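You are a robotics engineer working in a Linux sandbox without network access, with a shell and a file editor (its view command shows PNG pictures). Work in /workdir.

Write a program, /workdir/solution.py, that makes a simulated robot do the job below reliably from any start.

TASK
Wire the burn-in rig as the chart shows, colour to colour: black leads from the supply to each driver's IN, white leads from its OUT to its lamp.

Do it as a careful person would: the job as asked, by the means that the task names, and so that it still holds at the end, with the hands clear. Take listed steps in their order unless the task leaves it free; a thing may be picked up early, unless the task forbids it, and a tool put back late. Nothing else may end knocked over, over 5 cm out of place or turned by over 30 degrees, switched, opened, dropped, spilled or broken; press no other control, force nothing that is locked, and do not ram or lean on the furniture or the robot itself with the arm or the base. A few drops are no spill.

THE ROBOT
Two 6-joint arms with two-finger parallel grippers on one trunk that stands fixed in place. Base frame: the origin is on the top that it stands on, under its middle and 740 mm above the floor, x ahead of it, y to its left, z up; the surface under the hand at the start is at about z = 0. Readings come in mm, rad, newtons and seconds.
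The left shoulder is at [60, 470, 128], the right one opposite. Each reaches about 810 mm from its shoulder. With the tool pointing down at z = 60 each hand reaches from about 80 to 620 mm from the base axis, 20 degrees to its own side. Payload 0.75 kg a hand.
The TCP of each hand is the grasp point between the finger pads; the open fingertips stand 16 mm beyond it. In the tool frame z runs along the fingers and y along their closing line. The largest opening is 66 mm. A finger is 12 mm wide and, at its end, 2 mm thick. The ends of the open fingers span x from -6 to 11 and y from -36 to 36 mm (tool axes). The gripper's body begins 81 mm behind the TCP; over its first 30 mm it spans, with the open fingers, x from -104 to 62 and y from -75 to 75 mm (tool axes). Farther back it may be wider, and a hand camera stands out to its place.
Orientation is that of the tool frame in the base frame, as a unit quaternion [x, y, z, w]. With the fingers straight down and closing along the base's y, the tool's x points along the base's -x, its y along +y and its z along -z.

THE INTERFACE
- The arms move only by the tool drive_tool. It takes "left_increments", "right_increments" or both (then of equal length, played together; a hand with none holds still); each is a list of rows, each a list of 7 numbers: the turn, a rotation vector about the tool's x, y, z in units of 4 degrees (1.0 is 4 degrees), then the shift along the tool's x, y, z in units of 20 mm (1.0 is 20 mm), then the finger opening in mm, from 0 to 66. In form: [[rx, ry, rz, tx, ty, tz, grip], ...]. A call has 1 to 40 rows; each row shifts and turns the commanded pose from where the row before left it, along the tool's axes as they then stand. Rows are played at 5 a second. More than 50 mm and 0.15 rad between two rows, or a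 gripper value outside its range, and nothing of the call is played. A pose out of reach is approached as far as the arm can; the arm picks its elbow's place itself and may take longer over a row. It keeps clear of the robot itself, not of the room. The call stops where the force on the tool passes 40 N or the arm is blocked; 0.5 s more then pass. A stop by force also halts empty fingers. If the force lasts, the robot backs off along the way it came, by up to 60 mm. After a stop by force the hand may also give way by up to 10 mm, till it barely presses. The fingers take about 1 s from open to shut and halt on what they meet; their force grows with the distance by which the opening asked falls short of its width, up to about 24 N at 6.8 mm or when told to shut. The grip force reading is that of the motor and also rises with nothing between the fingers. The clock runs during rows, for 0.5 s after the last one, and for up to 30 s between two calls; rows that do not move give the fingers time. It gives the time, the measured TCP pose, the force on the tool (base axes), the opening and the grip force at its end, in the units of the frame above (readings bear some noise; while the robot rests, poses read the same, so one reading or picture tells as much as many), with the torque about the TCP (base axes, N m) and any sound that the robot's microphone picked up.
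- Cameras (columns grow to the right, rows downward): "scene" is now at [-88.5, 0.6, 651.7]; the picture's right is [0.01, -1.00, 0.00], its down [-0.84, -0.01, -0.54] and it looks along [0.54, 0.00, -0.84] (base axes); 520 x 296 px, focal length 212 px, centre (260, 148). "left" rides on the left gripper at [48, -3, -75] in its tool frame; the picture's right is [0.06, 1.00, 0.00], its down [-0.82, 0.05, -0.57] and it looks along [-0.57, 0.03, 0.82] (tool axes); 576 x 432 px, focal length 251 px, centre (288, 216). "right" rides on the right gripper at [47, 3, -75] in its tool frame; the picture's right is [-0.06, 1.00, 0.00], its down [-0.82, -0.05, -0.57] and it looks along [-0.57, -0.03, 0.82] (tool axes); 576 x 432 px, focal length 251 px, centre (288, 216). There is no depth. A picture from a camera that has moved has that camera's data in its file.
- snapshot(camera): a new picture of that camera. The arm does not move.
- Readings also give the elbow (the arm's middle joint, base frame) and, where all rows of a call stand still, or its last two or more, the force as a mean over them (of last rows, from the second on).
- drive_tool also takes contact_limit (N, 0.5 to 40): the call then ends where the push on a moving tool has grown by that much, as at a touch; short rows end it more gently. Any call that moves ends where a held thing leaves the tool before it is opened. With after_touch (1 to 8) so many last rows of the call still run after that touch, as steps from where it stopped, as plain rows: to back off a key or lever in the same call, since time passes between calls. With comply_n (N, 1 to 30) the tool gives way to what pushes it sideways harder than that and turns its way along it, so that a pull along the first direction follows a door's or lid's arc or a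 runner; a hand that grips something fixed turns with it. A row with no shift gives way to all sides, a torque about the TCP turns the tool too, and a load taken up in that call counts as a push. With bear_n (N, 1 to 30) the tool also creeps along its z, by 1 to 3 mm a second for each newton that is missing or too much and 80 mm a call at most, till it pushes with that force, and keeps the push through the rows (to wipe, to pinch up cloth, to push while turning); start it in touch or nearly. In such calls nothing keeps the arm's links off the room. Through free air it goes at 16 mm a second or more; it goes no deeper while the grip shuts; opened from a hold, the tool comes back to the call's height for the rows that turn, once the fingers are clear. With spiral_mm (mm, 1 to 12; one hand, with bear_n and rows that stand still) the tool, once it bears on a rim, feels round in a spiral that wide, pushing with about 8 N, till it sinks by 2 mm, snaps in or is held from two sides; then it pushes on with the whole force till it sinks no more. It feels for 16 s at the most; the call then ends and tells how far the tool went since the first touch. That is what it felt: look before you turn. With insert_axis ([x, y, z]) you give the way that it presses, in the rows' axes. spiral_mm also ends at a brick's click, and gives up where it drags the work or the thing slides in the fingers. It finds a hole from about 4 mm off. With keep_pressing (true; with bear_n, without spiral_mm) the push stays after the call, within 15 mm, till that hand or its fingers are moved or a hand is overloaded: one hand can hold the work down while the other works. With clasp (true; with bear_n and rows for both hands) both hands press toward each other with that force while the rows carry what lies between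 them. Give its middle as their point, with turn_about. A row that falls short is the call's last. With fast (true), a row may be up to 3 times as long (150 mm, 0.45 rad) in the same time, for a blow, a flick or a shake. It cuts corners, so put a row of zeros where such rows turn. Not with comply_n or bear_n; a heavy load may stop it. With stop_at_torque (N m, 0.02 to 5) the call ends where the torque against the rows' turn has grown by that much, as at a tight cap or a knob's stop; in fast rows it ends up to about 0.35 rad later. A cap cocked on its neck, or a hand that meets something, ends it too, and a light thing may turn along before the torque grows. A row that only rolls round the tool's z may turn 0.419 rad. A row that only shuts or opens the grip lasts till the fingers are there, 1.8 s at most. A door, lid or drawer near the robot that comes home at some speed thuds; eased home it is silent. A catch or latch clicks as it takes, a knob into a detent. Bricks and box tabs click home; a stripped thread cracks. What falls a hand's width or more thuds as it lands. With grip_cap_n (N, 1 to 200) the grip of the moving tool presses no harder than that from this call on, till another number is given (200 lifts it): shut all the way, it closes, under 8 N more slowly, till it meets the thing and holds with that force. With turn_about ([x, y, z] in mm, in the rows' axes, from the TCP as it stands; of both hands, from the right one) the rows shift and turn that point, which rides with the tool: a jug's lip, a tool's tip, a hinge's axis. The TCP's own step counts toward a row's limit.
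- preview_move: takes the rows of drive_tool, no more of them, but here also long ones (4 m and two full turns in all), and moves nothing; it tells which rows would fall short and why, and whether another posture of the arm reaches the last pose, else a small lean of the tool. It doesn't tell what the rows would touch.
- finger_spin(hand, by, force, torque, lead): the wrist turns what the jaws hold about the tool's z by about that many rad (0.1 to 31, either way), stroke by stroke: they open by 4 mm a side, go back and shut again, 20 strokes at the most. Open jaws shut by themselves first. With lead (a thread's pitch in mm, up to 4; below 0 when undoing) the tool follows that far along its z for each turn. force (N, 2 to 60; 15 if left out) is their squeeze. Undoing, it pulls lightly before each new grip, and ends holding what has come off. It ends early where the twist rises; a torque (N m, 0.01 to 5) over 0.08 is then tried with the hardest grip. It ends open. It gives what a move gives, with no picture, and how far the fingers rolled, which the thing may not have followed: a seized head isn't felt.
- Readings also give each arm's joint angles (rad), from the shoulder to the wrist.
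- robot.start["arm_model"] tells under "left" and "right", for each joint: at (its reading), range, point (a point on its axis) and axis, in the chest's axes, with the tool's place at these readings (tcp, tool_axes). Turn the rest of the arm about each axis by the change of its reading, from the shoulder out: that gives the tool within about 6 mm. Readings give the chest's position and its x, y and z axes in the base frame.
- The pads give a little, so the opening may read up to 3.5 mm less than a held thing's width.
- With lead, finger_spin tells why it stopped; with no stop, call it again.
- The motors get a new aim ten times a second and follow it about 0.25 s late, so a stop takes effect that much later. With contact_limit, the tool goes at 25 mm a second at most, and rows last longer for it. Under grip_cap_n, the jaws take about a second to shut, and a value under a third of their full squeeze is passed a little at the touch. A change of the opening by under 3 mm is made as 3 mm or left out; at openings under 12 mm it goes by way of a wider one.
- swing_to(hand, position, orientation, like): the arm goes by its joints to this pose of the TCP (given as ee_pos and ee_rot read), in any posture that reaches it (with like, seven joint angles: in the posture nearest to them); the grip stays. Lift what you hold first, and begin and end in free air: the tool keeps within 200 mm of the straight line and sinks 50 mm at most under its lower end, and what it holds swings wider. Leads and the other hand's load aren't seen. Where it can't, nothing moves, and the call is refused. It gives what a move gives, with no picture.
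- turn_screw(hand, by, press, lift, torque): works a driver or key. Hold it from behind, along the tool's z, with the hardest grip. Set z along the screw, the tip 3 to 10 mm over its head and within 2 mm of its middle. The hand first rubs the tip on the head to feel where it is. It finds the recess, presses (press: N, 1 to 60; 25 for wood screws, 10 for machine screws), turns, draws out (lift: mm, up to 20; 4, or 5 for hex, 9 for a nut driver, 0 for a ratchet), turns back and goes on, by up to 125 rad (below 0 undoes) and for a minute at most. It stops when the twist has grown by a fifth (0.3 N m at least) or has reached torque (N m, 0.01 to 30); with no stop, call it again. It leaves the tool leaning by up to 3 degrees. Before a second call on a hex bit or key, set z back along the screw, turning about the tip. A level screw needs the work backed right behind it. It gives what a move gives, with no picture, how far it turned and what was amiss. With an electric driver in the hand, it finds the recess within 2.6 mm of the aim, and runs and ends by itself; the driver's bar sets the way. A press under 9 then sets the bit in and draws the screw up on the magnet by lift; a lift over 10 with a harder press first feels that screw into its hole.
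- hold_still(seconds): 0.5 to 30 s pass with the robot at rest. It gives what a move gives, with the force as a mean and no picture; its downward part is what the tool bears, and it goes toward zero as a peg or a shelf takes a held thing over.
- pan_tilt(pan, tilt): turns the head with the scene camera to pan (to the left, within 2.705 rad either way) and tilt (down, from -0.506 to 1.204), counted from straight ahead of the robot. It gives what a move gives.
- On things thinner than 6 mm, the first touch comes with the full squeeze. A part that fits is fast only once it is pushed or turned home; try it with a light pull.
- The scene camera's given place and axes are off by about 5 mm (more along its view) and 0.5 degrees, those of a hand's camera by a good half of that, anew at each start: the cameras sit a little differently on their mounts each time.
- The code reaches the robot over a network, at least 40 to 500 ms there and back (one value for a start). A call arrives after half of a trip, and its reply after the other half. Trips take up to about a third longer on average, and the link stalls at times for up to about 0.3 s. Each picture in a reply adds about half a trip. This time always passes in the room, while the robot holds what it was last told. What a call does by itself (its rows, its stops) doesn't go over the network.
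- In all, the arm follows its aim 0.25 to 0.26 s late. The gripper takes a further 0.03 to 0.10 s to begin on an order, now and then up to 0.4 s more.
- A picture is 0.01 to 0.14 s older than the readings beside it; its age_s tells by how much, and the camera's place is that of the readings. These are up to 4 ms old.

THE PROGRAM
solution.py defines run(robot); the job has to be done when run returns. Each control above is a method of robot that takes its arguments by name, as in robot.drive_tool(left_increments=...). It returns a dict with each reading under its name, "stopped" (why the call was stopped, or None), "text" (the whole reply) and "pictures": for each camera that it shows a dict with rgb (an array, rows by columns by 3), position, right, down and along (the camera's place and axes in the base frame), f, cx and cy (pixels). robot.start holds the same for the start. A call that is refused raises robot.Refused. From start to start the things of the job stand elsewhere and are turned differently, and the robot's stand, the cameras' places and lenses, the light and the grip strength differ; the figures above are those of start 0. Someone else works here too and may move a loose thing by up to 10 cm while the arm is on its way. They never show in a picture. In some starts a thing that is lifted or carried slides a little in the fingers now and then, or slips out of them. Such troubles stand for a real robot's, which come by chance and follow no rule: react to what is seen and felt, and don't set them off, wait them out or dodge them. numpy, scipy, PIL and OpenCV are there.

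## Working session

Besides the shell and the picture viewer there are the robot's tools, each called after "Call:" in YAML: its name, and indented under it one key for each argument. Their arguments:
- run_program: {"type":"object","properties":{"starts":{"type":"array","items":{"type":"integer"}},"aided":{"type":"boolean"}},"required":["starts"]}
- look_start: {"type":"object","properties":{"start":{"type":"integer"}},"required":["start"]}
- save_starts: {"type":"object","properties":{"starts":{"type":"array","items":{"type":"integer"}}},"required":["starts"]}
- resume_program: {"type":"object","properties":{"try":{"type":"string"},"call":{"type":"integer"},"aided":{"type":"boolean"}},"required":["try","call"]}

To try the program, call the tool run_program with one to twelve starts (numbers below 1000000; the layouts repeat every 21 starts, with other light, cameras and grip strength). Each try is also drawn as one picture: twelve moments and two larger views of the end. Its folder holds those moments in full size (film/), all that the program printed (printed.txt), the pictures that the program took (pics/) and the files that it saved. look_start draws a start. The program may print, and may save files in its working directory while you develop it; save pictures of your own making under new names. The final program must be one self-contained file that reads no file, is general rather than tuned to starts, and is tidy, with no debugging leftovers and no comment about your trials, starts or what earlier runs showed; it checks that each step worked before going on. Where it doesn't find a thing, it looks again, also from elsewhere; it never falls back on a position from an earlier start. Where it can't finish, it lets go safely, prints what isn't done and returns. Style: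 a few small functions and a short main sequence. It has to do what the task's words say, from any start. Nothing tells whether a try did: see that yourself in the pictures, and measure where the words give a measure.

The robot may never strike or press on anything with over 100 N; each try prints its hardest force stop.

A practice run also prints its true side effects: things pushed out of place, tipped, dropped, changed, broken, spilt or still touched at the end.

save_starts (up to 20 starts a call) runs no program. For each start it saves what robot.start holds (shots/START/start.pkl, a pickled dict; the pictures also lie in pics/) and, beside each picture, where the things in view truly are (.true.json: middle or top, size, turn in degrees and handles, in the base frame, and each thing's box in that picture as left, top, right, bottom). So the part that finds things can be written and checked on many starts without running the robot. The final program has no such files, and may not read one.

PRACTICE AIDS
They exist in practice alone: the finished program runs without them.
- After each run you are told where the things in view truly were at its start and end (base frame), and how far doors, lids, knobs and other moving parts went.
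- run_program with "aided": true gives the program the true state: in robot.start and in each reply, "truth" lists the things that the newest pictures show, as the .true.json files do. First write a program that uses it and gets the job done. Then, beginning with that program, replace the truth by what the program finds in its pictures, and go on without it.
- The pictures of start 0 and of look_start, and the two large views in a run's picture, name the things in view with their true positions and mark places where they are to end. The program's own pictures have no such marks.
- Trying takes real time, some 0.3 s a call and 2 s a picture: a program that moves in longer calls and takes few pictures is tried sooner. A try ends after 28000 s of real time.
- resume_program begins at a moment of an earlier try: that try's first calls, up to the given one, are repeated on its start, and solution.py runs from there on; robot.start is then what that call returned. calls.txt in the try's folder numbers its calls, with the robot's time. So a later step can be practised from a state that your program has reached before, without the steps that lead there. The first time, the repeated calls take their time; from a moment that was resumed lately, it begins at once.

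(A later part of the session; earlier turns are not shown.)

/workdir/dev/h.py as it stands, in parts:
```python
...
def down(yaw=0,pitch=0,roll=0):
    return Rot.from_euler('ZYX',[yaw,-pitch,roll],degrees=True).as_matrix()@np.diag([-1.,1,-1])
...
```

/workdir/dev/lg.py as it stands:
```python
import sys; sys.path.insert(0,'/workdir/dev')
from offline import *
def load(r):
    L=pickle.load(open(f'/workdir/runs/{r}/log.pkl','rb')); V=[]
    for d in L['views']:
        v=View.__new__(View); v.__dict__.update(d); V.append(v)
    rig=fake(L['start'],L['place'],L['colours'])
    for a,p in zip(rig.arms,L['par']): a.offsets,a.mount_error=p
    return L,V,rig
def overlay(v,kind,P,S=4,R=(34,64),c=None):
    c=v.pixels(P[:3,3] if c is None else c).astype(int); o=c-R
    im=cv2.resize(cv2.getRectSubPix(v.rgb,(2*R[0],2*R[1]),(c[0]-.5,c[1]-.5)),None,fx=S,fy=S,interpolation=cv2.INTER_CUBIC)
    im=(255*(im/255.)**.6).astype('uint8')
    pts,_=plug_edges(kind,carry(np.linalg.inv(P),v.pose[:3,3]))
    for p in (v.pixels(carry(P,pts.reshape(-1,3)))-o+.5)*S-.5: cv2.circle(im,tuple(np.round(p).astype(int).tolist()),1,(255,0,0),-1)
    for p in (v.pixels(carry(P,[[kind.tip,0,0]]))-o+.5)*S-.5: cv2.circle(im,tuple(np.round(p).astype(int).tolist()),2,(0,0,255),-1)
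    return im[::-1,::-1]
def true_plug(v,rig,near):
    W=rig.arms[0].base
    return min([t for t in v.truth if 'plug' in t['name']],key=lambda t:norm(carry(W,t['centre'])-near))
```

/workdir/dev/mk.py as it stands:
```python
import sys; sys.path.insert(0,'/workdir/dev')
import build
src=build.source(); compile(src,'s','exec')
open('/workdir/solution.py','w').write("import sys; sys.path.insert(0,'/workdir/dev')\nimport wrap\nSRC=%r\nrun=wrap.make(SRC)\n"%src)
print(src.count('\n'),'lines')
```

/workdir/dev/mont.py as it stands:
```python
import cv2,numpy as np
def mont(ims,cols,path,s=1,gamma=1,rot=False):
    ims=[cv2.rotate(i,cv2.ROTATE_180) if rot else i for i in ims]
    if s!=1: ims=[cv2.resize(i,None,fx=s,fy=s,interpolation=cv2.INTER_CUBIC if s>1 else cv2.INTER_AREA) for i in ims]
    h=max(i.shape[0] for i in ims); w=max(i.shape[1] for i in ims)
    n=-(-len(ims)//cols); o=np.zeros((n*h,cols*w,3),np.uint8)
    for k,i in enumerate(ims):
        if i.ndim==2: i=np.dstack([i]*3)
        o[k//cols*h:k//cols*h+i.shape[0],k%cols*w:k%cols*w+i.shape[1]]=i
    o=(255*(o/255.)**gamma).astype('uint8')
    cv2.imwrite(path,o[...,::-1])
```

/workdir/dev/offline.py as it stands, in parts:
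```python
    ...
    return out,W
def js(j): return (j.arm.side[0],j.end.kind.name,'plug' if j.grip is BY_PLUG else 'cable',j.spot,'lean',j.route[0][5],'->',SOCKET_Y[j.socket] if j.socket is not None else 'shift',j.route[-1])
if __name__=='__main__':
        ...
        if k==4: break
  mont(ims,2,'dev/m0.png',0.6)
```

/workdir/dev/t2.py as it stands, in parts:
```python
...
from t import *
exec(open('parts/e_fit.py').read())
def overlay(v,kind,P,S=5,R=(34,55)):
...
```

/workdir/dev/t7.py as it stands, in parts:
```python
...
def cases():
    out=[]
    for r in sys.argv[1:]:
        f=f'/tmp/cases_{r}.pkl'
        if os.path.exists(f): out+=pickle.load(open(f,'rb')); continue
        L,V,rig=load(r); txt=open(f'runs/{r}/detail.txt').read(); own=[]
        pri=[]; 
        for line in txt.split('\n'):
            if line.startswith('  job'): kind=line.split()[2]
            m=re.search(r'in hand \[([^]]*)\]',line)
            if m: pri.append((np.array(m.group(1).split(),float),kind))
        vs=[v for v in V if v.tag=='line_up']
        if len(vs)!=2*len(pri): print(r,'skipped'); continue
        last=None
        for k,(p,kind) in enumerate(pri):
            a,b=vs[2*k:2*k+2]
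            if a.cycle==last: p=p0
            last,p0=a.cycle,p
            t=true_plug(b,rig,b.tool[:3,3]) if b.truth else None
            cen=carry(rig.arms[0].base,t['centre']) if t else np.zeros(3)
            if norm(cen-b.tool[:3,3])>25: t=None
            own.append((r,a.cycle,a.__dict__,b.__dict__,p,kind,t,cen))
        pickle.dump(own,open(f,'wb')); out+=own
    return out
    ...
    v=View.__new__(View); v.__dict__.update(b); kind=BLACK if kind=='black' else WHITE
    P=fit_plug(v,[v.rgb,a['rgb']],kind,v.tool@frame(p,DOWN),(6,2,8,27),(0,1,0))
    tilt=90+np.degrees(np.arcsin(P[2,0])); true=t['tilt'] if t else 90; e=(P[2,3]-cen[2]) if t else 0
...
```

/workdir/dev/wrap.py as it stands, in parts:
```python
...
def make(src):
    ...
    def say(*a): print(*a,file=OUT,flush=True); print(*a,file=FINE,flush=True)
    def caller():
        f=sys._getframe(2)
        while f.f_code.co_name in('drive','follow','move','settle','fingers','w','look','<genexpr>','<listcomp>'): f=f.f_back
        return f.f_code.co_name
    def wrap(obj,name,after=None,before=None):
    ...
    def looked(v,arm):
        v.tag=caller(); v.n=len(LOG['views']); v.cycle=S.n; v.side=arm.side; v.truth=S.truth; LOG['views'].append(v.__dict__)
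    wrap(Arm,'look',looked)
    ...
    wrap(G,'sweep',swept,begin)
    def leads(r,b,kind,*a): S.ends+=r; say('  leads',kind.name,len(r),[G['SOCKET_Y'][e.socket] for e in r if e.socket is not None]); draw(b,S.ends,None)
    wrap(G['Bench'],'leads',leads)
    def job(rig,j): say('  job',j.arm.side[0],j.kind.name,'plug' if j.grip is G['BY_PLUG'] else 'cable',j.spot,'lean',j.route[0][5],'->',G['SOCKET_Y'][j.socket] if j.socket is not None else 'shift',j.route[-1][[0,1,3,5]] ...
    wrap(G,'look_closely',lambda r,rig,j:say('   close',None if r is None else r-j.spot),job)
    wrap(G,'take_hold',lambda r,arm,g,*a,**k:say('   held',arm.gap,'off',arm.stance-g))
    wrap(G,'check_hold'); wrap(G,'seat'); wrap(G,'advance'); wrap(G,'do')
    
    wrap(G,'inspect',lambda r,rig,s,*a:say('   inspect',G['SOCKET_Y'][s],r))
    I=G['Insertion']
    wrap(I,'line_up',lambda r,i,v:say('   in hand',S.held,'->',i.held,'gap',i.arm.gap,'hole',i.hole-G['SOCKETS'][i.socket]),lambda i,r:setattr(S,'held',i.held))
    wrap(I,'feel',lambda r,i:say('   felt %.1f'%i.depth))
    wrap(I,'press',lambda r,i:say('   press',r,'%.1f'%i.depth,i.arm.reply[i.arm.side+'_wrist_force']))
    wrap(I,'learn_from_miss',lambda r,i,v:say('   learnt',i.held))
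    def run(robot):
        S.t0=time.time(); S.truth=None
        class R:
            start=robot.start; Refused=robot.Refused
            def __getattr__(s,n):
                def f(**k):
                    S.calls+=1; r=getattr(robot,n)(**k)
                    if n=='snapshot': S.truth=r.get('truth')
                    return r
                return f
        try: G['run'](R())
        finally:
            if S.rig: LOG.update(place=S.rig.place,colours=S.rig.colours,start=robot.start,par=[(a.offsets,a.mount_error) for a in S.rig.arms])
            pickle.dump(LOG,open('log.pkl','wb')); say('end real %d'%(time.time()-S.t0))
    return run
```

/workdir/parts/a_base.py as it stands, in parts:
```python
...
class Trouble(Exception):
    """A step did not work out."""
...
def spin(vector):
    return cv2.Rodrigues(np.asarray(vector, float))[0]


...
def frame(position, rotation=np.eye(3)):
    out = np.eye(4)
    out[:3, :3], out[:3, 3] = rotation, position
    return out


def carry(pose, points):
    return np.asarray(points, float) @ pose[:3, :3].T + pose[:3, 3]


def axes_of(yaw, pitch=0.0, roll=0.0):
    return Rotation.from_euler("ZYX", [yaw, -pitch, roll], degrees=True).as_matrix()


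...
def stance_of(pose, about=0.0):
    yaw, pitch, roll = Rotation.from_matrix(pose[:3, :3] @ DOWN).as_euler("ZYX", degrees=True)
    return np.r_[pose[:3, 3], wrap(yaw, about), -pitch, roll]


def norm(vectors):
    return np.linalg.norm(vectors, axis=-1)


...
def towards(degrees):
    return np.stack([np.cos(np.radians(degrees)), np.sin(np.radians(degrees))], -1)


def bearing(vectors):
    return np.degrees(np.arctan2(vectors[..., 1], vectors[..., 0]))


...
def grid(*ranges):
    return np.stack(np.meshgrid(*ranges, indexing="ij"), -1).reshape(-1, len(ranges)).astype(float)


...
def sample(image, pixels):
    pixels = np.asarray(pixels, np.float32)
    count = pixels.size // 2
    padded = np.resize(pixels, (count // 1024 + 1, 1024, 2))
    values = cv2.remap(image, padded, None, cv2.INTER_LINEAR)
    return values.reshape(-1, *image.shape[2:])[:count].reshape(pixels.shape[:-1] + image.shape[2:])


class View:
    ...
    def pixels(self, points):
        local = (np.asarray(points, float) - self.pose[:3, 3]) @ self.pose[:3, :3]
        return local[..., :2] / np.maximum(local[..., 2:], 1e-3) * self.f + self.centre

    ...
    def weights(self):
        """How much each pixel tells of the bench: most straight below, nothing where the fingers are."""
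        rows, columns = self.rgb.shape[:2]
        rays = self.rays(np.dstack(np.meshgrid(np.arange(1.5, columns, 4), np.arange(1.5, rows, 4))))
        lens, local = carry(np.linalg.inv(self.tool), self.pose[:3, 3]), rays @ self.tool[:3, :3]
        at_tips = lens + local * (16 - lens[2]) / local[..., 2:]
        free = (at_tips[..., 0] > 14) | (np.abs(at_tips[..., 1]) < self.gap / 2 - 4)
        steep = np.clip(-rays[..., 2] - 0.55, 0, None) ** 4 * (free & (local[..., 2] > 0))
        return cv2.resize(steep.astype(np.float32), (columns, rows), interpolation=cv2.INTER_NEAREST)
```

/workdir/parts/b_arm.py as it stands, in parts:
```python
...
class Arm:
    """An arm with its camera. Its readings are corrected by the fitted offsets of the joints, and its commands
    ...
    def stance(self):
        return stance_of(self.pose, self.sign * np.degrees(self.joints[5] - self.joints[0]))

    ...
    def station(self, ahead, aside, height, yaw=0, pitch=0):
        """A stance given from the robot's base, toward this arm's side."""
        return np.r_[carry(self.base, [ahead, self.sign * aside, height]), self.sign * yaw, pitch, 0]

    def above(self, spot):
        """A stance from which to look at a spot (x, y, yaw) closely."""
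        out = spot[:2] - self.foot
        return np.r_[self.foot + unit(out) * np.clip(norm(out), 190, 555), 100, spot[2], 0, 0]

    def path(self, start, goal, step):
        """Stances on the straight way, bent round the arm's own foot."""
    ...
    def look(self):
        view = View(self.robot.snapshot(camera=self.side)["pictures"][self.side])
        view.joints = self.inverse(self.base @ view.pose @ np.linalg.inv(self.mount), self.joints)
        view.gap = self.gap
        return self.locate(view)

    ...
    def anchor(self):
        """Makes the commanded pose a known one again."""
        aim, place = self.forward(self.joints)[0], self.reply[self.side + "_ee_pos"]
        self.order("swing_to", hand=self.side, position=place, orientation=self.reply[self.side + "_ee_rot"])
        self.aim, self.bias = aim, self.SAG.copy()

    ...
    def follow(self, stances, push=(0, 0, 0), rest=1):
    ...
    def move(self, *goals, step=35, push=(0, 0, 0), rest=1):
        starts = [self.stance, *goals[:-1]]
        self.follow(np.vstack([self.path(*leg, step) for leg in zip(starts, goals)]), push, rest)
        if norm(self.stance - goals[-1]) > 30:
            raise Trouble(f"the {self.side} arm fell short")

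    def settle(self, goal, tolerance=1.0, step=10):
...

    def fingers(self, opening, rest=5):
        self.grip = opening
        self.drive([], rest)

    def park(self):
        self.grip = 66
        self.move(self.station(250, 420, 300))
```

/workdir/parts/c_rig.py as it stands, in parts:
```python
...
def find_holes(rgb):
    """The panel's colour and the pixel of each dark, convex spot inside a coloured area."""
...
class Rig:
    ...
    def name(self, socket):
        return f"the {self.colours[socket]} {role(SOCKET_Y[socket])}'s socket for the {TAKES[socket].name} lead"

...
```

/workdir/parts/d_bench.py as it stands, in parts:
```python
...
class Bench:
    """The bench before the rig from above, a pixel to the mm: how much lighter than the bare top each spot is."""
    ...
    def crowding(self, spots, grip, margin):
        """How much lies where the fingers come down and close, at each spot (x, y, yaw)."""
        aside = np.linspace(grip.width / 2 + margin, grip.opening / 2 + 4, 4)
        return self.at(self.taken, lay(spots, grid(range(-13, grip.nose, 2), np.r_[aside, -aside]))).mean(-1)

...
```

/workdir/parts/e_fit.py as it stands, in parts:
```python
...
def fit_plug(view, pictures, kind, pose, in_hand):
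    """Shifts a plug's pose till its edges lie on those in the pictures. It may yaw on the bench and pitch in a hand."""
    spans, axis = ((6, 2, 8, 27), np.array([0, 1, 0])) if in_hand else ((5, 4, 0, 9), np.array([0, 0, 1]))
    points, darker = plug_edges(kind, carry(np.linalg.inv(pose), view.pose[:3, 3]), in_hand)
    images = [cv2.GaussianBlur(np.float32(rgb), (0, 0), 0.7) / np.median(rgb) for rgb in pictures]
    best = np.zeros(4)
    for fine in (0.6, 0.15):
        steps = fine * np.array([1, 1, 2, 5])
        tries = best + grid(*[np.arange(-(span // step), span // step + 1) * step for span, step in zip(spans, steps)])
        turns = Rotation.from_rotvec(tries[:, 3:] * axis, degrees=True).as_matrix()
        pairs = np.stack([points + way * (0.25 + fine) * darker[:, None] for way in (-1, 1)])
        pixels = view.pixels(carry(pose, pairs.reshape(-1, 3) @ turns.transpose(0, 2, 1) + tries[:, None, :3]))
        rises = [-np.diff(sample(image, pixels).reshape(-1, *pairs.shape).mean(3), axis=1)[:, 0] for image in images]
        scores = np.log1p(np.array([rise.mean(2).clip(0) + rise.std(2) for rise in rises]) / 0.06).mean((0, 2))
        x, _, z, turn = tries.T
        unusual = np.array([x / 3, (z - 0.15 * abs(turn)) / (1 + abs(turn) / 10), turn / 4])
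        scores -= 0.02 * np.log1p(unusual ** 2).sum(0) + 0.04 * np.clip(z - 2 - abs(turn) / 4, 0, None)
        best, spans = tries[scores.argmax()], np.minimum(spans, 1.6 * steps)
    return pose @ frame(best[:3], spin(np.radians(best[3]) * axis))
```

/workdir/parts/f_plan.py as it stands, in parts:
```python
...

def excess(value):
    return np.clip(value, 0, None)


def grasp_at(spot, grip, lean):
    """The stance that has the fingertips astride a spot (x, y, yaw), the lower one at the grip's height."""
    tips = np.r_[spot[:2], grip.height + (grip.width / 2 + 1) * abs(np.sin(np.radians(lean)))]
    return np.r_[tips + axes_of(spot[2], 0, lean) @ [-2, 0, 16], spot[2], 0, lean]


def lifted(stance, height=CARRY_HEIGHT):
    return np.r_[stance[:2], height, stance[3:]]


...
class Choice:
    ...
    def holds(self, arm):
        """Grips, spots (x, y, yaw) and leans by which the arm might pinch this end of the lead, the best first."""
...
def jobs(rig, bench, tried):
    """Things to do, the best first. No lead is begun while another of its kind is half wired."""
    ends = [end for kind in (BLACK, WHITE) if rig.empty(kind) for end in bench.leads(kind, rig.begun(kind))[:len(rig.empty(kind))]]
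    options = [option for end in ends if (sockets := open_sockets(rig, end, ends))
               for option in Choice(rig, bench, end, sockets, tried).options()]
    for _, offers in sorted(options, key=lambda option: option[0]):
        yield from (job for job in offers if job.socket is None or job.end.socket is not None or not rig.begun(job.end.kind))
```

```bash
cd /workdir; cat > parts/g_act.py <<'E'


# Doing it

def sweep(rig):
    views = []
    for arm in rig.arms:
        for aside in range(30, 541, 85):
            arm.move(arm.station(225, aside, 180, -90, -10 if aside > 100 else -3), step=44, rest=3)
            views.append(arm.look())
        arm.park()
    return Bench(views, rig)


def look_closely(rig, job):
    """The job's spot as it is now, or None where other things lie in the fingers' way."""
    job.arm.move(job.arm.above(job.spot), rest=3)
    view, kind = job.arm.look(), job.end.kind
    near = Bench([view], rig)
    if job.grip is BY_PLUG:
        plugs = [plug for _, plug in near.plugs(kind) if norm((plug - job.spot)[:2]) < 12]
        if not plugs or abs(wrap(plugs[0][2] - job.end.plug[2])) > 30:
            raise Trouble("a plug is no longer where it was")
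        pose = fit_plug(view, [view.rgb], kind, frame([*plugs[0][:2], 6], axes_of(plugs[0][2])), in_hand=False)
        spot = np.r_[pose[:2, 3], job.spot[2] + wrap(bearing(pose[:2, 0]) - job.end.plug[2])]
    else:
        spots = np.column_stack([lay(job.spot, grid([0], np.arange(-5, 5.1, 0.5))), [job.spot[2]] * 21])
        shows = near.at(near.shows[kind], lay(spots, grid(range(-10, 11, 2), (-1, 1)))).mean(1)
        if shows.max() < 0.4:
            raise Trouble("a cable is no longer where it was")
        spot = spots[shows > shows.max() - 0.05].mean(0)
    return spot if near.crowding(spot, job.grip, 3.5) < 0.03 else None


def take_hold(arm, grasp, grip):
    arm.grip = grip.opening
    arm.move(lifted(grasp, 90))
    arm.settle(lifted(grasp, grasp[2] + 17), tolerance=1.3, step=15)
    arm.move(grasp, step=3)
    arm.ease()
    arm.fingers(0, rest=6)


def check_hold(arm, grip, slack=0.0):
    if not grip.width - 3.5 < arm.gap < grip.width + slack:
        raise Trouble(f"the {arm.side} hand holds {arm.gap:.1f} mm and not {grip.width}")


def let_go(arm, grip):
    arm.fingers(grip.opening)
    arm.move(lifted(arm.stance, 100) - [4, 0, 0, 0, 0, 0], step=20)


def holes_at(rig, view, socket):
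    """Where on the rig's face this view shows the socket's hole, if it does."""
    lens = view.pose[:3, 3]
    rays = [view.rays(pixel) for colour, pixel in find_holes(view.rgb) if colour == rig.colours[socket]]
    return [place for place in (lens - ray * lens[0] / ray[0] for ray in rays) if norm(place - SOCKETS[socket]) < 3]


class Insertion:
    """A plug before its socket; held is the plug's pose in the tool's frame."""

    def __init__(self, arm, socket, roll, held):
        self.arm, self.socket, self.roll, self.held = arm, socket, roll, held
        self.kind, self.hole = TAKES[socket], SOCKETS[socket]

    @property
    def depth(self):
        return carry(self.arm.pose @ self.held, [self.kind.tip, 0, 0])[0]

    def at(self, depth, aside=0.0, up=0.0):
        """The stance that has the plug straight, with its tip so deep in the hole."""
        plug = frame(self.hole + [depth - self.kind.tip, aside, up], axes_of(0, 0, self.roll))
        return stance_of(plug @ np.linalg.inv(self.held))

    def line_up(self, rig):
        """Finds the hole, and the plug between the fingers: it is what two views before the rig have in common."""
        self.arm.move(self.at(-36), step=15, rest=2)
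        farther = self.arm.look()
        self.arm.settle(self.at(-10), step=6)
        check_hold(self.arm, BY_PLUG)
        view = self.arm.look()
        self.hole = next(iter(holes_at(rig, view, self.socket)), self.hole)
        plug = fit_plug(view, [view.rgb, farther.rgb], self.kind, view.tool @ self.held, in_hand=True)
        self.held = np.linalg.inv(view.tool) @ plug
        if not -13 < self.at(0)[4] < 32:
            raise Trouble("a plug sits askew in the fingers")

    def feel(self):
        """Touches the face and rubs in growing circles till the tip drops into the hole."""
        self.arm.move(self.at(-8), step=4)
        self.arm.settle(self.at(-3), tolerance=0.8, step=2)
        self.arm.move(self.at(1), step=2, push=(2, 0, 0))
        for radius in (1, 2, 3):
            if self.depth < 3:
                circle = [self.at(1.5, *radius * towards(angle)) for angle in range(0, 361, 30)]
                self.arm.follow(circle + [self.at(1.5)], push=(4, 0, 0))

    def press(self):
        """Pushes harder and harder till the plug snaps home, then eases off. Tells whether it did."""
        for force in (4, 8, 10, 12, 14, 16, 18):
            self.arm.move(self.at(self.depth + 2), push=(force, 0, 0), rest=2)
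            if "snap" in self.arm.heard or force >= 12 and self.depth < 2.5:
                break
        self.arm.ease()
        return "snap" in self.arm.heard


def seat(rig, insertion):
    for _ in range(2):
        insertion.line_up(rig)
        insertion.feel()
        if insertion.press():
            return rig.filled.add(insertion.socket)
        insertion.arm.move(insertion.at(-8), step=4)
    raise Trouble(f"the plug does not go into {rig.name(insertion.socket)}")


def do(rig, job, spot):
    """Picks up at the spot, then seats the plug or lays the lead down. After a mishap it puts back what it holds."""
    arm, grasp = job.arm, grasp_at(spot, job.grip, job.route[0][5])
    slack = 0 if job.socket is not None else 3
    take_hold(arm, grasp, job.grip)
    check_hold(arm, job.grip, slack)
    held = carry(np.linalg.inv(arm.pose), [*spot[:2], 6 + abs(grasp[5]) / 10]) * [1, 0, 1]
    try:
        arm.move(lifted(grasp), *job.route[2:], step=20)
        check_hold(arm, job.grip, slack)
        if job.socket is not None:
            seat(rig, Insertion(arm, job.socket, job.route[-1][5], frame(held, DOWN)))
    except Trouble:
        if arm.gap > 1.5:
            back = np.r_[min(arm.stance[0], -45), arm.stance[1:]]
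            arm.move(back, lifted(back), *job.route[-2:0:-1], grasp + [0, 0, 3, 0, 0, 0], step=20)
        raise
    rig.left_at[job.socket if job.end.socket is None else job.end.socket] = job.leaves
    let_go(arm, job.grip)


def advance(rig, tried):
    """Seats one more plug, or else moves a lead so that it can be done."""
    for job in jobs(rig, sweep(rig), tried[:]):
        tried.append(job)
        spot = look_closely(rig, job)
        if spot is not None:
            return do(rig, job, spot)
        job.arm.park()
    raise Trouble("no lead can be taken hold of")


def inspect(rig):
    """Looks at each filled socket, and counts it as empty again if its hole shows."""
    for arm in rig.arms:
        for socket in [socket for socket in sorted(rig.filled) if SOCKET_Y[socket] * arm.sign > 0]:
            arm.move(np.array([-65, SOCKET_Y[socket], 95, 0, 0, 0]), rest=3)
            if holes_at(rig, arm.look(), socket):
                rig.filled.remove(socket)
        arm.park()


def stand_clear(arms):
    for arm in arms:
        if norm(arm.stance - arm.station(250, 420, 300)) > 30:
            if arm.stance[2] < 85:
                let_go(arm, BY_PLUG)
            arm.park()
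            arm.anchor()


def wire(rig):
    tried, most, setbacks = [], 0, 0
    while len(rig.filled) < 16 and setbacks < 12:
        for arm in rig.arms:
            arm.heard = ""
        try:
            advance(rig, tried)
        except Trouble as trouble:
            print(f"Looking again: {trouble}")
        stand_clear(rig.arms)
        if len(rig.filled) == 16 or setbacks == 5 or any("pop" in arm.heard for arm in rig.arms):
            inspect(rig)
        setbacks += 1
        if len(rig.filled) > most:
            tried, most, setbacks = [], len(rig.filled), 0


def run(robot):
    arms, rig = [Arm(robot, side) for side in ("left", "right")], None
    try:
        stand_clear(arms)
        rig = Rig(robot, arms)
        wire(rig)
    except Trouble as trouble:
        print(f"Stopping: {trouble}")
    missing = [rig.name(socket) for socket in range(16) if socket not in rig.filled] if rig else ["any socket"]
    print("Not done: no plug is in " + ", ".join(missing) if missing else "All eight leads are plugged in.")
E
python3 - <<'E'
s=open('/workdir/parts/b_arm.py').read()
s=s.replace('''    def fingers(self''','''    def ease(self):
        self.move(self.stance)

    def fingers(self''')
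open('/workdir/parts/b_arm.py','w').write(s)
s=open('/workdir/dev/wrap.py').read()
s=s.replace("'drive','follow',","'drive','order','ease','follow',").replace("j.kind.name","j.end.kind.name")
s=s.replace("wrap(G,'inspect',lambda r,rig,s,*a:say('   inspect',G['SOCKET_Y'][s],r))","wrap(G,'inspect',lambda r,rig:say('   inspected',len(rig.filled))); wrap(G,'stand_clear')")
s=s.replace("say('   in hand',S.held,'->',i.held,'gap'","say('   in hand',S.held[:3,3],'->',i.held[:3,3],'pitch %.0f'%i.at(0)[4],'gap'")
s=s.replace("if job:\n","if job:\n            cv2.circle(im,b.pixels(job.leaves).astype(int).tolist(),6,(0,128,255),-1)\n")
s=s.replace("'end real %d'%(time.time()-S.t0))","'end real %d cpu %d'%(time.time()-S.t0,time.process_time()))")
open('/workdir/dev/wrap.py','w').write(s)
E
sed -i 's/plug_edges(kind,carry(np.linalg.inv(P),v.pose\[:3,3\]))/plug_edges(kind,carry(np.linalg.inv(P),v.pose[:3,3]),True)/' dev/lg.py
cat > dev/s.py <<'E'
"""One line per run: the course of the cycles, and whatever was amiss."""
import sys,re,glob
for pat in sys.argv[1:]:
  for f in sorted(glob.glob(f'/workdir/runs/{pat}*/detail.txt'),key=lambda f:int(re.search(r'start(\d+)',f).group(1))):
    line='';notes=[];n=0;filled=0
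    for l in open(f):
        w=l.split()
        if l.startswith('=='): n=w[2]; filled=w[4]; line+=' '
        elif l.startswith('  job'): line+=('s' if w[3]=='cable' else 'p') if 'shift' in l else w[2][0].upper()
        elif 'close None' in l: line+='?'
        elif 'TROUBLE' in l: line+='!'; notes.append(f"{n}:"+l.split(' : ',1)[1].strip()[:75])
        elif 'press False' in l: line+='x'
        elif 'heard' in l: notes.append(f"{n}:"+l.strip()[:40])
        elif 'inspected' in l: notes.append(f"{n}:"+l.strip())
        elif 'in hand' in l:
            p=int(re.search(r'pitch (-?\d+)',l).group(1))
            if abs(p)>4: line+=f'({p})'
        elif l.startswith('end'): notes.append(l.strip())
    print(f.split('/')[-2],f'c{n} f{filled}',line,'\n     ','; '.join(notes))
E
python3 dev/mk.py; free -g; df -h /workdir | tail -1
```

```text
1004 lines
               total        used        free      shared  buff/cache   available
Mem:               3           0           3           0           0           3
Swap:              0           0           0
/dev/vda        252G  4.4G   77G   6% /
```

```bash
cd /workdir; python3 - <<'E'
s=open('parts/e_fit.py').read()
a=s.index("    best = np.zeros(4)")
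s=s[:a]+'''
    def scores(shifts, turn, blur):
        pairs = np.stack([points + way * blur * darker[:, None] for way in (-1, 1)])
        pixels = view.pixels(carry(pose, pairs.reshape(-1, 3) @ spin(np.radians(turn) * axis).T + shifts[:, None]))
        sides = np.array([sample(image, pixels).reshape(-1, *pairs.shape).mean(3) for image in images])
        rises, (x, _, z) = sides[:, :, 0] - sides[:, :, 1], shifts.T
        unusual = (x / 3, (z - 0.15 * abs(turn)) / (1 + abs(turn) / 10), turn / 4)
        return np.log1p((excess(rises.mean(3)) + rises.std(3)) / 0.06).mean((0, 2)) \\
            - 0.02 * sum(np.log1p(value ** 2) for value in unusual) - 0.04 * excess(z - 2 - abs(turn) / 4)

    best = np.zeros(4)
    for fine in (0.6, 0.15):
        steps = fine * np.array([1, 1, 2, 5])
        *ranges, turns = (at + np.arange(-count, count + 1) * step for at, count, step in zip(best, spans // steps, steps))
        shifts = grid(*ranges)
        row, column = divmod(np.argmax([scores(shifts, turn, 0.25 + fine) for turn in turns]), len(shifts))
        best, spans = np.r_[shifts[column], turns[row]], np.minimum(spans, 1.6 * steps)
    return pose @ frame(best[:3], spin(np.radians(best[3]) * axis))
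'''
open('parts/e_fit.py','w').write(s)
s=open('parts/f_plan.py').read()
s=s.replace('''def excess(value):
    return np.clip(value, 0, None)


''','')
open('parts/f_plan.py','w').write(s)
s=open('parts/a_base.py').read()
s=s.replace('''def norm(vectors):''','''def excess(value):
    return np.clip(value, 0, None)


def norm(vectors):''').replace("np.clip(-rays[..., 2] - 0.55, 0, None)","excess(-rays[..., 2] - 0.55)")
open('parts/a_base.py','w').write(s)
s=open('dev/wrap.py').read()
s=s.replace("LOG['views'].append(v.__dict__)","d=dict(v.__dict__); cv2.imwrite('v%04d.png'%v.n,d.pop('rgb')[:,:,::-1]); LOG['views'].append(d)")
open('dev/wrap.py','w').write(s)
s=open('dev/lg.py').read()
s=s.replace("def load(r):","class LV(View):\n    def __getattr__(s,n):\n        if n!='rgb': raise AttributeError(n)\n        return cv2.imread(s.file)[:,:,::-1].copy()\ndef load(r):").replace("v=View.__new__(View); v.__dict__.update(d); V.append(v)","v=LV.__new__(LV); v.__dict__.update(d); v.file=f'/workdir/runs/{r}/v%04d.png'%v.n; V.append(v)")
open('dev/lg.py','w').write(s)
s=open('dev/t7.py').read()
s=s.replace(",(6,2,8,27),(0,1,0))",",True)").replace("a.__dict__,b.__dict__","dict(a.__dict__,rgb=a.rgb),dict(b.__dict__,rgb=b.rgb)")
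open('dev/t7.py','w').write(s)
E
time python3 dev/t7.py 018_start0; python3 dev/mk.py; du -sh runs/018_start12 runs/018_start12/pics
```

```text
0 1 b 91 -1 0.3 | 0 2 b 90 -1 -0.5 | 0 3 b 90 -1 -0.3 | 0 4 b 90 -0 -0.5 | 0 7 b 91 -1 -0.2 | 0 8 b 80 1 -1.9 | 0 8 b 77 1 -1.1 | 0 9 b 71 3 -2.7 | 0 9 b 69 3 -3.0 | 0 10 b 68 2 -3.4 | 0 10 b 67 2 -2.3 | 0 11 b 67 3 -3.4 | 0 12 b 70 3 -3.5 | 0 12 b 61 3 -3.8 | 1008 lines
499M	runs/018_start12
real	0m31.523s
user	0m30.094s
sys	0m4.002s
```

Call:
run_program:
  starts: [0,1,2,3,4,5]
  aided: true

```text
start 0: the program ran to its end; ended at 3243 s after 1990 calls; force stops 0; side effects: none; picture: runs/019_start0/film.png
truly, at the start (base frame, mm): black lead middle [369.0, 313.0, 3.0]; round plug middle [366.0, 469.0, 6.0], turned 0.0 degrees; round plug middle [368.0, 156.0, 6.0], turned -180.0 degrees; black lead middle [337.0, -60.0, 3.0]; round plug middle [381.0, 89.0, 6.0], turned -17.0 degrees; round plug middle [289.0, -209.0, 6.0], turned 163.0 degrees; black lead middle [315.0, 214.0, 3.0]; round plug middle [347.0, 367.0, 6.0], turned -12.0 degrees; round plug middle [281.0, 61.0, 6.0], turned 168.0 degrees; black lead middle [395.0, -129.0, 3.0]; round plug middle [394.0, 27.0, 6.0], turned 0.0 degrees; round plug middle [393.0, -285.0, 6.0], turned 180.0 degrees; white lead middle [80.0, 152.0, 3.0]; flat plug middle [39.0, 333.0, 6.0], turned 12.0 degrees; flat plug middle [115.0, -31.0, 6.0], turned -167.0 degrees; white lead middle [142.0, -76.0, 4.0]
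truly, at the end (base frame, mm): black lead middle [325.0, 151.0, 20.0]; round plug middle [407.0, 167.0, 36.0], turned -90.0 degrees; round plug middle [407.0, 113.0, 36.0], turned -90.0 degrees; black lead middle [323.0, -51.0, 22.0]; round plug middle [407.0, -14.0, 36.0], turned -88.0 degrees; round plug middle [407.0, -68.0, 36.0], turned -88.0 degrees; black lead middle [338.0, 164.0, 24.0]; round plug middle [407.0, 257.0, 36.0], turned -90.0 degrees; round plug middle [407.0, 71.0, 36.0], turned -90.0 degrees; black lead middle [363.0, -61.0, 49.0]; round plug middle [406.0, 29.0, 36.0], turned -89.0 degrees; round plug middle [407.0, -156.0, 36.0], turned -92.0 degrees; white lead middle [314.0, 289.0, 19.0]; flat plug middle [406.0, 369.0, 36.0], turned -90.0 degrees; flat plug middle [407.0, 209.0, 36.0], turned -90.0 degrees; white lead middle [308.0, -233.0, 18.0]
Looking again: a plug is no longer where it was
Looking again: the plug does not go into the yellow lamp's socket for the white lead
Looking again: a plug sits askew in the fingers
All eight leads are plugged in.

start 1: the program ran to its end; ended at 2796 s after 1812 calls; force stops 1, the hardest at 40 N; side effects: none; picture: runs/019_start1/film.png
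truly, at the start (base frame, mm): black lead middle [404.0, 172.0, 3.0]; round plug middle [402.0, 328.0, 6.0], turned 0.0 degrees; round plug middle [402.0, 16.0, 6.0], turned -180.0 degrees; black lead middle [272.0, -103.0, 3.0]; round plug middle [286.0, 52.0, 6.0], turned -6.0 degrees; round plug middle [255.0, -259.0, 6.0], turned 174.0 degrees; black lead middle [380.0, 333.0, 3.0]; round plug middle [372.0, 489.0, 6.0], turned 2.0 degrees; round plug middle [385.0, 177.0, 6.0], turned -178.0 degrees; black lead middle [359.0, -64.0, 3.0]; round plug middle [335.0, 91.0, 6.0], turned 8.0 degrees; round plug middle [380.0, -218.0, 6.0], turned -172.0 degrees; white lead middle [233.0, 300.0, 3.0]; flat plug middle [273.0, 482.0, 6.0], turned -13.0 degrees; flat plug middle [190.0, 119.0, 6.0], turned 167.0 degrees; white lead middle [189.0, -208.0, 3.0]
truly, at the end (base frame, mm): black lead middle [323.0, 146.0, 20.0]; round plug middle [407.0, 113.0, 36.0], turned -90.0 degrees; black lead middle [337.0, -65.0, 26.0]; round plug middle [407.0, 29.0, 37.0], turned -90.0 degrees; black lead middle [338.0, 165.0, 23.0]; round plug middle [406.0, 257.0, 36.0], turned -90.0 degrees; round plug middle [407.0, 71.0, 36.0], turned -90.0 degrees; black lead middle [329.0, -59.0, 19.0]; round plug middle [406.0, -13.0, 36.0], turned -90.0 degrees; round plug middle [407.0, -67.0, 37.0], turned -90.0 degrees; white lead middle [313.0, 376.0, 19.0]; flat plug middle [407.0, 453.0, 36.0], turned -90.0 degrees; white lead middle [309.0, -233.0, 18.0]; white lead middle [314.0, 288.0, 17.0]; flat plug middle [407.0, 209.0, 35.0], turned -90.0 degrees; white lead middle [331.0, -229.0, 27.0]
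Looking again: the right arm stopped: stopped in row 6 (right hand): the force on the tool passed its limit at 40 N (the readings are from after the stop); the commanded pose is now the measured one
Looking again: a cable is no longer where it was
Looking again: a plug is no longer where it was
Looking again: a cable is no longer where it was
Looking again: a cable is no longer where it was
Looking again: a plug is no longer where it was
Looking again: a cable is no longer where it was
Looking again: a plug is no longer where it was
All eight leads are plugged in.

start 2: the program ran to its end; ended at 2348 s after 1479 calls; force stops 0; side effects: none; picture: runs/019_start2/film.png
truly, at the start (base frame, mm): black lead middle [292.0, 149.0, 3.0]; round plug middle [279.0, 303.0, 6.0], turned -4.0 degrees; round plug middle [292.0, -6.0, 6.0], turned 175.0 degrees; black lead middle [377.0, -303.0, 4.0]; round plug middle [335.0, -152.0, 6.0], turned 15.0 degrees; round plug middle [408.0, -456.0, 6.0], turned -174.0 degrees; black lead middle [393.0, 133.0, 3.0]; round plug middle [388.0, 290.0, 6.0], turned 1.0 degrees; round plug middle [395.0, -23.0, 6.0], turned -179.0 degrees; black lead middle [364.0, -239.0, 3.0]; round plug middle [382.0, -84.0, 6.0], turned -4.0 degrees; round plug middle [353.0, -395.0, 6.0], turned 179.0 degrees; white lead middle [282.0, 251.0, 4.0]; flat plug middle [250.0, 74.0, 6.0], turned -168.0 degrees; white lead middle [215.0, -359.0, 3.0]; flat plug middle [257.0, -178.0, 6.0], turned -13.0 degrees
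truly, at the end (base frame, mm): black lead middle [324.0, 50.0, 21.0]; round plug middle [407.0, 67.0, 36.0], turned -91.0 degrees; round plug middle [407.0, 13.0, 36.0], turned -90.0 degrees; black lead middle [368.0, -265.0, 49.0]; round plug middle [321.0, -161.0, 8.0], turned -15.0 degrees; round plug middle [410.0, -369.0, 12.0], turned -105.0 degrees; black lead middle [338.0, 64.0, 22.0]; round plug middle [407.0, 157.0, 36.0], turned -89.0 degrees; round plug middle [407.0, -29.0, 36.0], turned -91.0 degrees; black lead middle [337.0, -166.0, 26.0]; round plug middle [407.0, -71.0, 36.0], turned -90.0 degrees; white lead middle [320.0, 202.0, 18.0]; flat plug middle [407.0, 269.0, 36.0], turned -91.0 degrees; flat plug middle [407.0, 109.0, 36.0], turned -90.0 degrees; white lead middle [215.0, -359.0, 3.0]; flat plug middle [257.0, -178.0, 6.0], turned -13.0 degrees
Looking again: a cable is no longer where it was
Looking again: the right arm fell short
Stopping: the right arm fell short
Not done: no plug is in the yellow supply's socket for the black lead, the yellow driver's socket for the black lead, the yellow driver's socket for the white lead, the yellow lamp's socket for the white lead

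start 3: the program ran to its end; ended at 3154 s after 2060 calls; force stops 0; side effects: none; picture: runs/019_start3/film.png
truly, at the start (base frame, mm): black lead middle [331.0, 177.0, 3.0]; round plug middle [282.0, 326.0, 6.0], turned 18.0 degrees; round plug middle [378.0, 28.0, 6.0], turned -162.0 degrees; black lead middle [371.0, -197.0, 3.0]; round plug middle [360.0, -41.0, 6.0], turned 4.0 degrees; round plug middle [379.0, -353.0, 6.0], turned -176.0 degrees; black lead middle [366.0, 314.0, 4.0]; round plug middle [390.0, 467.0, 6.0], turned -3.0 degrees; round plug middle [317.0, 167.0, 6.0], turned 162.0 degrees; black lead middle [314.0, -150.0, 3.0]; round plug middle [318.0, 6.0, 6.0], turned -2.0 degrees; round plug middle [308.0, -306.0, 6.0], turned 178.0 degrees; white lead middle [176.0, 256.0, 3.0]; flat plug middle [193.0, 441.0, 6.0], turned -6.0 degrees; flat plug middle [155.0, 71.0, 6.0], turned 174.0 degrees; white lead middle [196.0, -128.0, 3.0]
truly, at the end (base frame, mm): black lead middle [339.0, 171.0, 24.0]; round plug middle [407.0, 257.0, 36.0], turned -89.0 degrees; round plug middle [406.0, 72.0, 36.0], turned -92.0 degrees; black lead middle [337.0, -64.0, 27.0]; round plug middle [406.0, 29.0, 36.0], turned -90.0 degrees; round plug middle [407.0, -157.0, 36.0], turned -90.0 degrees; black lead middle [324.0, 149.0, 19.0]; round plug middle [407.0, 167.0, 36.0], turned -90.0 degrees; round plug middle [407.0, 113.0, 36.0], turned -90.0 degrees; black lead middle [324.0, -47.0, 20.0]; round plug middle [407.0, -13.0, 36.0], turned -90.0 degrees; round plug middle [407.0, -67.0, 36.0], turned -90.0 degrees; white lead middle [176.0, 256.0, 3.0]; flat plug middle [193.0, 441.0, 6.0], turned -6.0 degrees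; flat plug middle [155.0, 71.0, 6.0], turned 174.0 degrees; white lead middle [329.0, -229.0, 27.0]
Looking again: a plug sits askew in the fingers
Looking again: the plug does not go into the red driver's socket for the white lead
Looking again: the plug does not go into the red driver's socket for the white lead
Looking again: the plug does not go into the red driver's socket for the white lead
Looking again: the plug does not go into the red driver's socket for the white lead
Looking again: the plug does not go into the red driver's socket for the white lead
Looking again: the plug does not go into the red driver's socket for the white lead
Looking again: the left hand holds 0.0 mm and not 4
Not done: no plug is in the green lamp's socket for the white lead, the green driver's socket for the white lead, the red driver's socket for the white lead

start 4: the program ran to its end; ended at 2234 s after 1191 calls; force stops 0; side effects: none; picture: runs/019_start4/film.png
truly, at the start (base frame, mm): black lead middle [291.0, 121.0, 3.0]; round plug middle [255.0, 273.0, 6.0], turned 13.0 degrees; round plug middle [325.0, -31.0, 6.0], turned -167.0 degrees; black lead middle [227.0, -232.0, 3.0]; round plug middle [224.0, -76.0, 6.0], turned 0.0 degrees; round plug middle [226.0, -388.0, 6.0], turned -180.0 degrees; black lead middle [310.0, 281.0, 3.0]; round plug middle [308.0, 125.0, 6.0], turned 179.0 degrees; black lead middle [321.0, -276.0, 3.0]; round plug middle [340.0, -121.0, 6.0], turned -8.0 degrees; round plug middle [299.0, -431.0, 6.0], turned 172.0 degrees; white lead middle [185.0, 305.0, 3.0]; flat plug middle [208.0, 490.0, 6.0], turned -8.0 degrees; flat plug middle [159.0, 121.0, 6.0], turned 172.0 degrees; white lead middle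 [271.0, -338.0, 3.0]; flat plug middle [255.0, -153.0, 6.0], turned 4.0 degrees
truly, at the end (base frame, mm): black lead middle [272.0, 211.0, 25.0]; round plug middle [354.0, 118.0, 36.0], turned -93.0 degrees; round plug middle [205.0, 193.0, 7.0], turned -178.0 degrees; black lead middle [274.0, -96.0, 19.0]; round plug middle [357.0, -63.0, 36.0], turned -90.0 degrees; round plug middle [357.0, -117.0, 36.0], turned -90.0 degrees; black lead middle [267.0, 148.0, 24.0]; round plug middle [357.0, 63.0, 36.0], turned 47.0 degrees; round plug middle [242.0, 258.0, 10.0], turned -70.0 degrees; black lead middle [281.0, -129.0, 20.0]; round plug middle [357.0, -21.0, 36.0], turned -89.0 degrees; round plug middle [277.0, -281.0, 6.0], turned -166.0 degrees; white lead middle [185.0, 305.0, 3.0]; flat plug middle [208.0, 490.0, 6.0], turned -8.0 degrees; flat plug middle [159.0, 121.0, 6.0], turned 172.0 degrees; white lead middle [271.0, -338.0, 3.0]
Looking again: the left hand holds 0.0 mm and not 4
Looking again: the left hand holds 0.0 mm and not 4
Looking again: the left hand holds 0.0 mm and not 4
Looking again: a cable is no longer where it was
Looking again: a cable is no longer where it was
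Looking again: a cable is no longer where it was
Looking again: a cable is no longer where it was
Looking again: the left hand holds 0.0 mm and not 4
Not done: no plug is in the green lamp's socket for the white lead, the red lamp's socket for the white lead, the green driver's socket for the white lead, the green driver's socket for the black lead, the red driver's socket for the white lead, the green supply's socket for the black lead, the yellow driver's socket for the white lead, the blue driver's socket for the black lead, the blue driver's socket for the white lead, the blue lamp's socket for the white lead, the yellow lamp's socket for the white lead

start 5: the program ran to its end; ended at 3873 s after 2370 calls; force stops 0; side effects: none; picture: runs/019_start5/film.png
truly, at the start (base frame, mm): black lead middle [370.0, 287.0, 3.0]; round plug middle [374.0, 443.0, 6.0], turned -2.0 degrees; round plug middle [362.0, 131.0, 6.0], turned 178.0 degrees; black lead middle [280.0, -199.0, 4.0]; round plug middle [275.0, -43.0, 6.0], turned 3.0 degrees; round plug middle [280.0, -355.0, 6.0], turned -178.0 degrees; black lead middle [385.0, 143.0, 3.0]; round plug middle [389.0, 299.0, 6.0], turned -2.0 degrees; round plug middle [377.0, -13.0, 6.0], turned 178.0 degrees; black lead middle [357.0, -115.0, 3.0]; round plug middle [315.0, 35.0, 6.0], turned 15.0 degrees; round plug middle [397.0, -266.0, 6.0], turned -165.0 degrees; white lead middle [160.0, 255.0, 3.0]; flat plug middle [183.0, 439.0, 6.0], turned -8.0 degrees; flat plug middle [134.0, 71.0, 6.0], turned 172.0 degrees; white lead middle [124.0, -98.0, 3.0]
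truly, at the end (base frame, mm): black lead middle [340.0, 161.0, 20.0]; round plug middle [407.0, 257.0, 36.0], turned -90.0 degrees; black lead middle [339.0, -65.0, 21.0]; round plug middle [407.0, 29.0, 36.0], turned -89.0 degrees; round plug middle [407.0, -157.0, 36.0], turned -90.0 degrees; black lead middle [332.0, 164.0, 28.0]; black lead middle [323.0, -48.0, 23.0]; round plug middle [407.0, -13.0, 37.0], turned -90.0 degrees; round plug middle [407.0, -67.0, 36.0], turned -90.0 degrees; white lead middle [236.0, 356.0, 4.0]; flat plug middle [331.0, 507.0, 7.0], turned 21.0 degrees; flat plug middle [189.0, 179.0, 7.0], turned -76.0 degrees; white lead middle [331.0, -206.0, 18.0]; flat plug middle [407.0, -269.0, 36.0], turned -90.0 degrees; white lead middle [315.0, 288.0, 16.0]; flat plug middle [407.0, 369.0, 35.0], turned -90.0 degrees
Looking again: a plug is no longer where it was
Looking again: a cable is no longer where it was
Looking again: a plug sits askew in the fingers
Looking again: the plug does not go into the green lamp's socket for the white lead
Looking again: the plug does not go into the green lamp's socket for the white lead
Looking again: the plug does not go into the green lamp's socket for the white lead
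Looking again: the plug does not go into the green lamp's socket for the white lead
Not done: no plug is in the green lamp's socket for the white lead, the green driver's socket for the white lead
```

```bash
cd /workdir; python3 dev/s.py 019
```

```text
019_start0 c31 f15  B B B B B B p! s B s?s B W W W W?s W s B W(-13)x(-13)x! W?s?s?s s W?p?s?s?s s W(6)x! s W W s s W W 
      7:a plug is no longer where it was; 17:heard pop let_go; 17:inspected 11; 19:the plug does not go into the yellow lamp's socket for the white lead; 22:inspected 12; 24:a plug sits askew in the fingers; 31:inspected 16; end real 1625 cpu 165
019_start1 c31 f15  Bx! B s B s B B s! p! s! s?s?s! p! s?s! p?s?s?s B?s B B p! s B B W?W?W W W?W?W?W W?s W W W W?s?p?s W W 
      1:the right arm stopped: stopped in row 6 (right hand): the force on the tool; 8:a cable is no longer where it was; 9:a plug is no longer where it was; 10:a cable is no longer where it was; 11:a cable is no longer where it was; 12:a plug is no longer where it was; 13:a cable is no longer where it was; 13:inspected 4; 18:a plug is no longer where it was; 31:inspected 16; end real 1369 cpu 167
019_start2 c25 f12  B s?s B s B s B s B s s s B?s s?s! s B?s?p?s s?s B?s?s?p?W(6)x(6) B?W B W W W W p!! 
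      14:a cable is no longer where it was; 15:inspected 5; 25:the right arm fell short; 25:the right arm fell short; end real 1177 cpu 130
019_start3 c30 f13  B B B B s Bx B s B B B W W?s W W W s W W(-7)x! W?s?s Wxx! Wxx! s?p Wxx! W(-9)x(-10)x! s?p s?s?s?Wx(-11)x! s?p W(-8)x(-8)x! s! 
      8:heard pop do; 8:inspected 5; 19:a plug sits askew in the fingers; 21:the plug does not go into the red driver's socket for the white lead; 22:the plug does not go into the red driver's socket for the white lead; 24:the plug does not go into the red driver's socket for the white lead; 24:inspected 13; 25:the plug does not go into the red driver's socket for the white lead; 27:the plug does not go into the red driver's socket for the white lead; 29:the plug does not go into the red driver's socket for the white lead; 30:the left hand holds 0.0 mm and not 4; end real 1672 cpu 183
019_start4 c23 f4  B B B B s s B?s! s s?s s B s?s?s?s p?s?s?s! s! s s s?p?s! s! s! s?s! s?p?s! s B(16) 
      7:the left hand holds 0.0 mm and not 4; 10:inspected 4; 13:the left hand holds 0.0 mm and not 4; 14:the left hand holds 0.0 mm and not 4; 16:heard pop do; 16:inspected 4; 17:a cable is no longer where it was; 17:inspected 4; 18:a cable is no longer where it was; 19:a cable is no longer where it was; 20:a cable is no longer where it was; 21:the left hand holds 0.0 mm and not 4; end real 980 cpu 113
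019_start5 c40 f14  B B B B?s B s B?B s B p! s s! s B s B p B?s s B B W W W W W s W s s Wx! Wxx! s Wxx! W(-5)xx! s s s s Wx(-7)x! 
      10:a plug is no longer where it was; 12:a cable is no longer where it was; 13:heard pop, pop do; 13:inspected 4; 15:inspected 5; 31:a plug sits askew in the fingers; 32:the plug does not go into the green lamp's socket for the white lead; 34:the plug does not go into the green lamp's socket for the white lead; 34:inspected 14; 35:the plug does not go into the green lamp's socket for the white lead; 40:the plug does not go into the green lamp's socket for the white lead; end real 1909 cpu 213
```

```bash
cd /workdir; cat > dev/benches.py <<'E'
import sys,glob; sys.path.insert(0,'/workdir/dev')
from mont import *
r=sys.argv[1]; part=sys.argv[2]
sl={'l':np.s_[:360,100:800],'r':np.s_[:360,560:1260],'m':np.s_[:360,330:1030],'a':np.s_[:430,100:1260]}[part]
ks=[k for a in sys.argv[3:] for k in (range(int(a.split('-')[0]),int(a.split('-')[-1])+1))]
ims=[]
for k in ks:
    im=cv2.imread(f'runs/{r}/bench%02d.png'%k)[sl][:,:,::-1].copy(); cv2.putText(im,str(k),(10,im.shape[0]-10),0,1.3,(255,255,0),3); ims.append(im)
n=len(ims); w=ims[0].shape[1]; cols=(2 if n<=4 else 3 if n<=9 else 4) if w<800 else (2 if n<=8 else 3)
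mont(ims,cols,'dev/m0.png',min(1,1500/cols/w))
E
python3 dev/benches.py 019_start4 a 1-12
```

```text
(no output)
```

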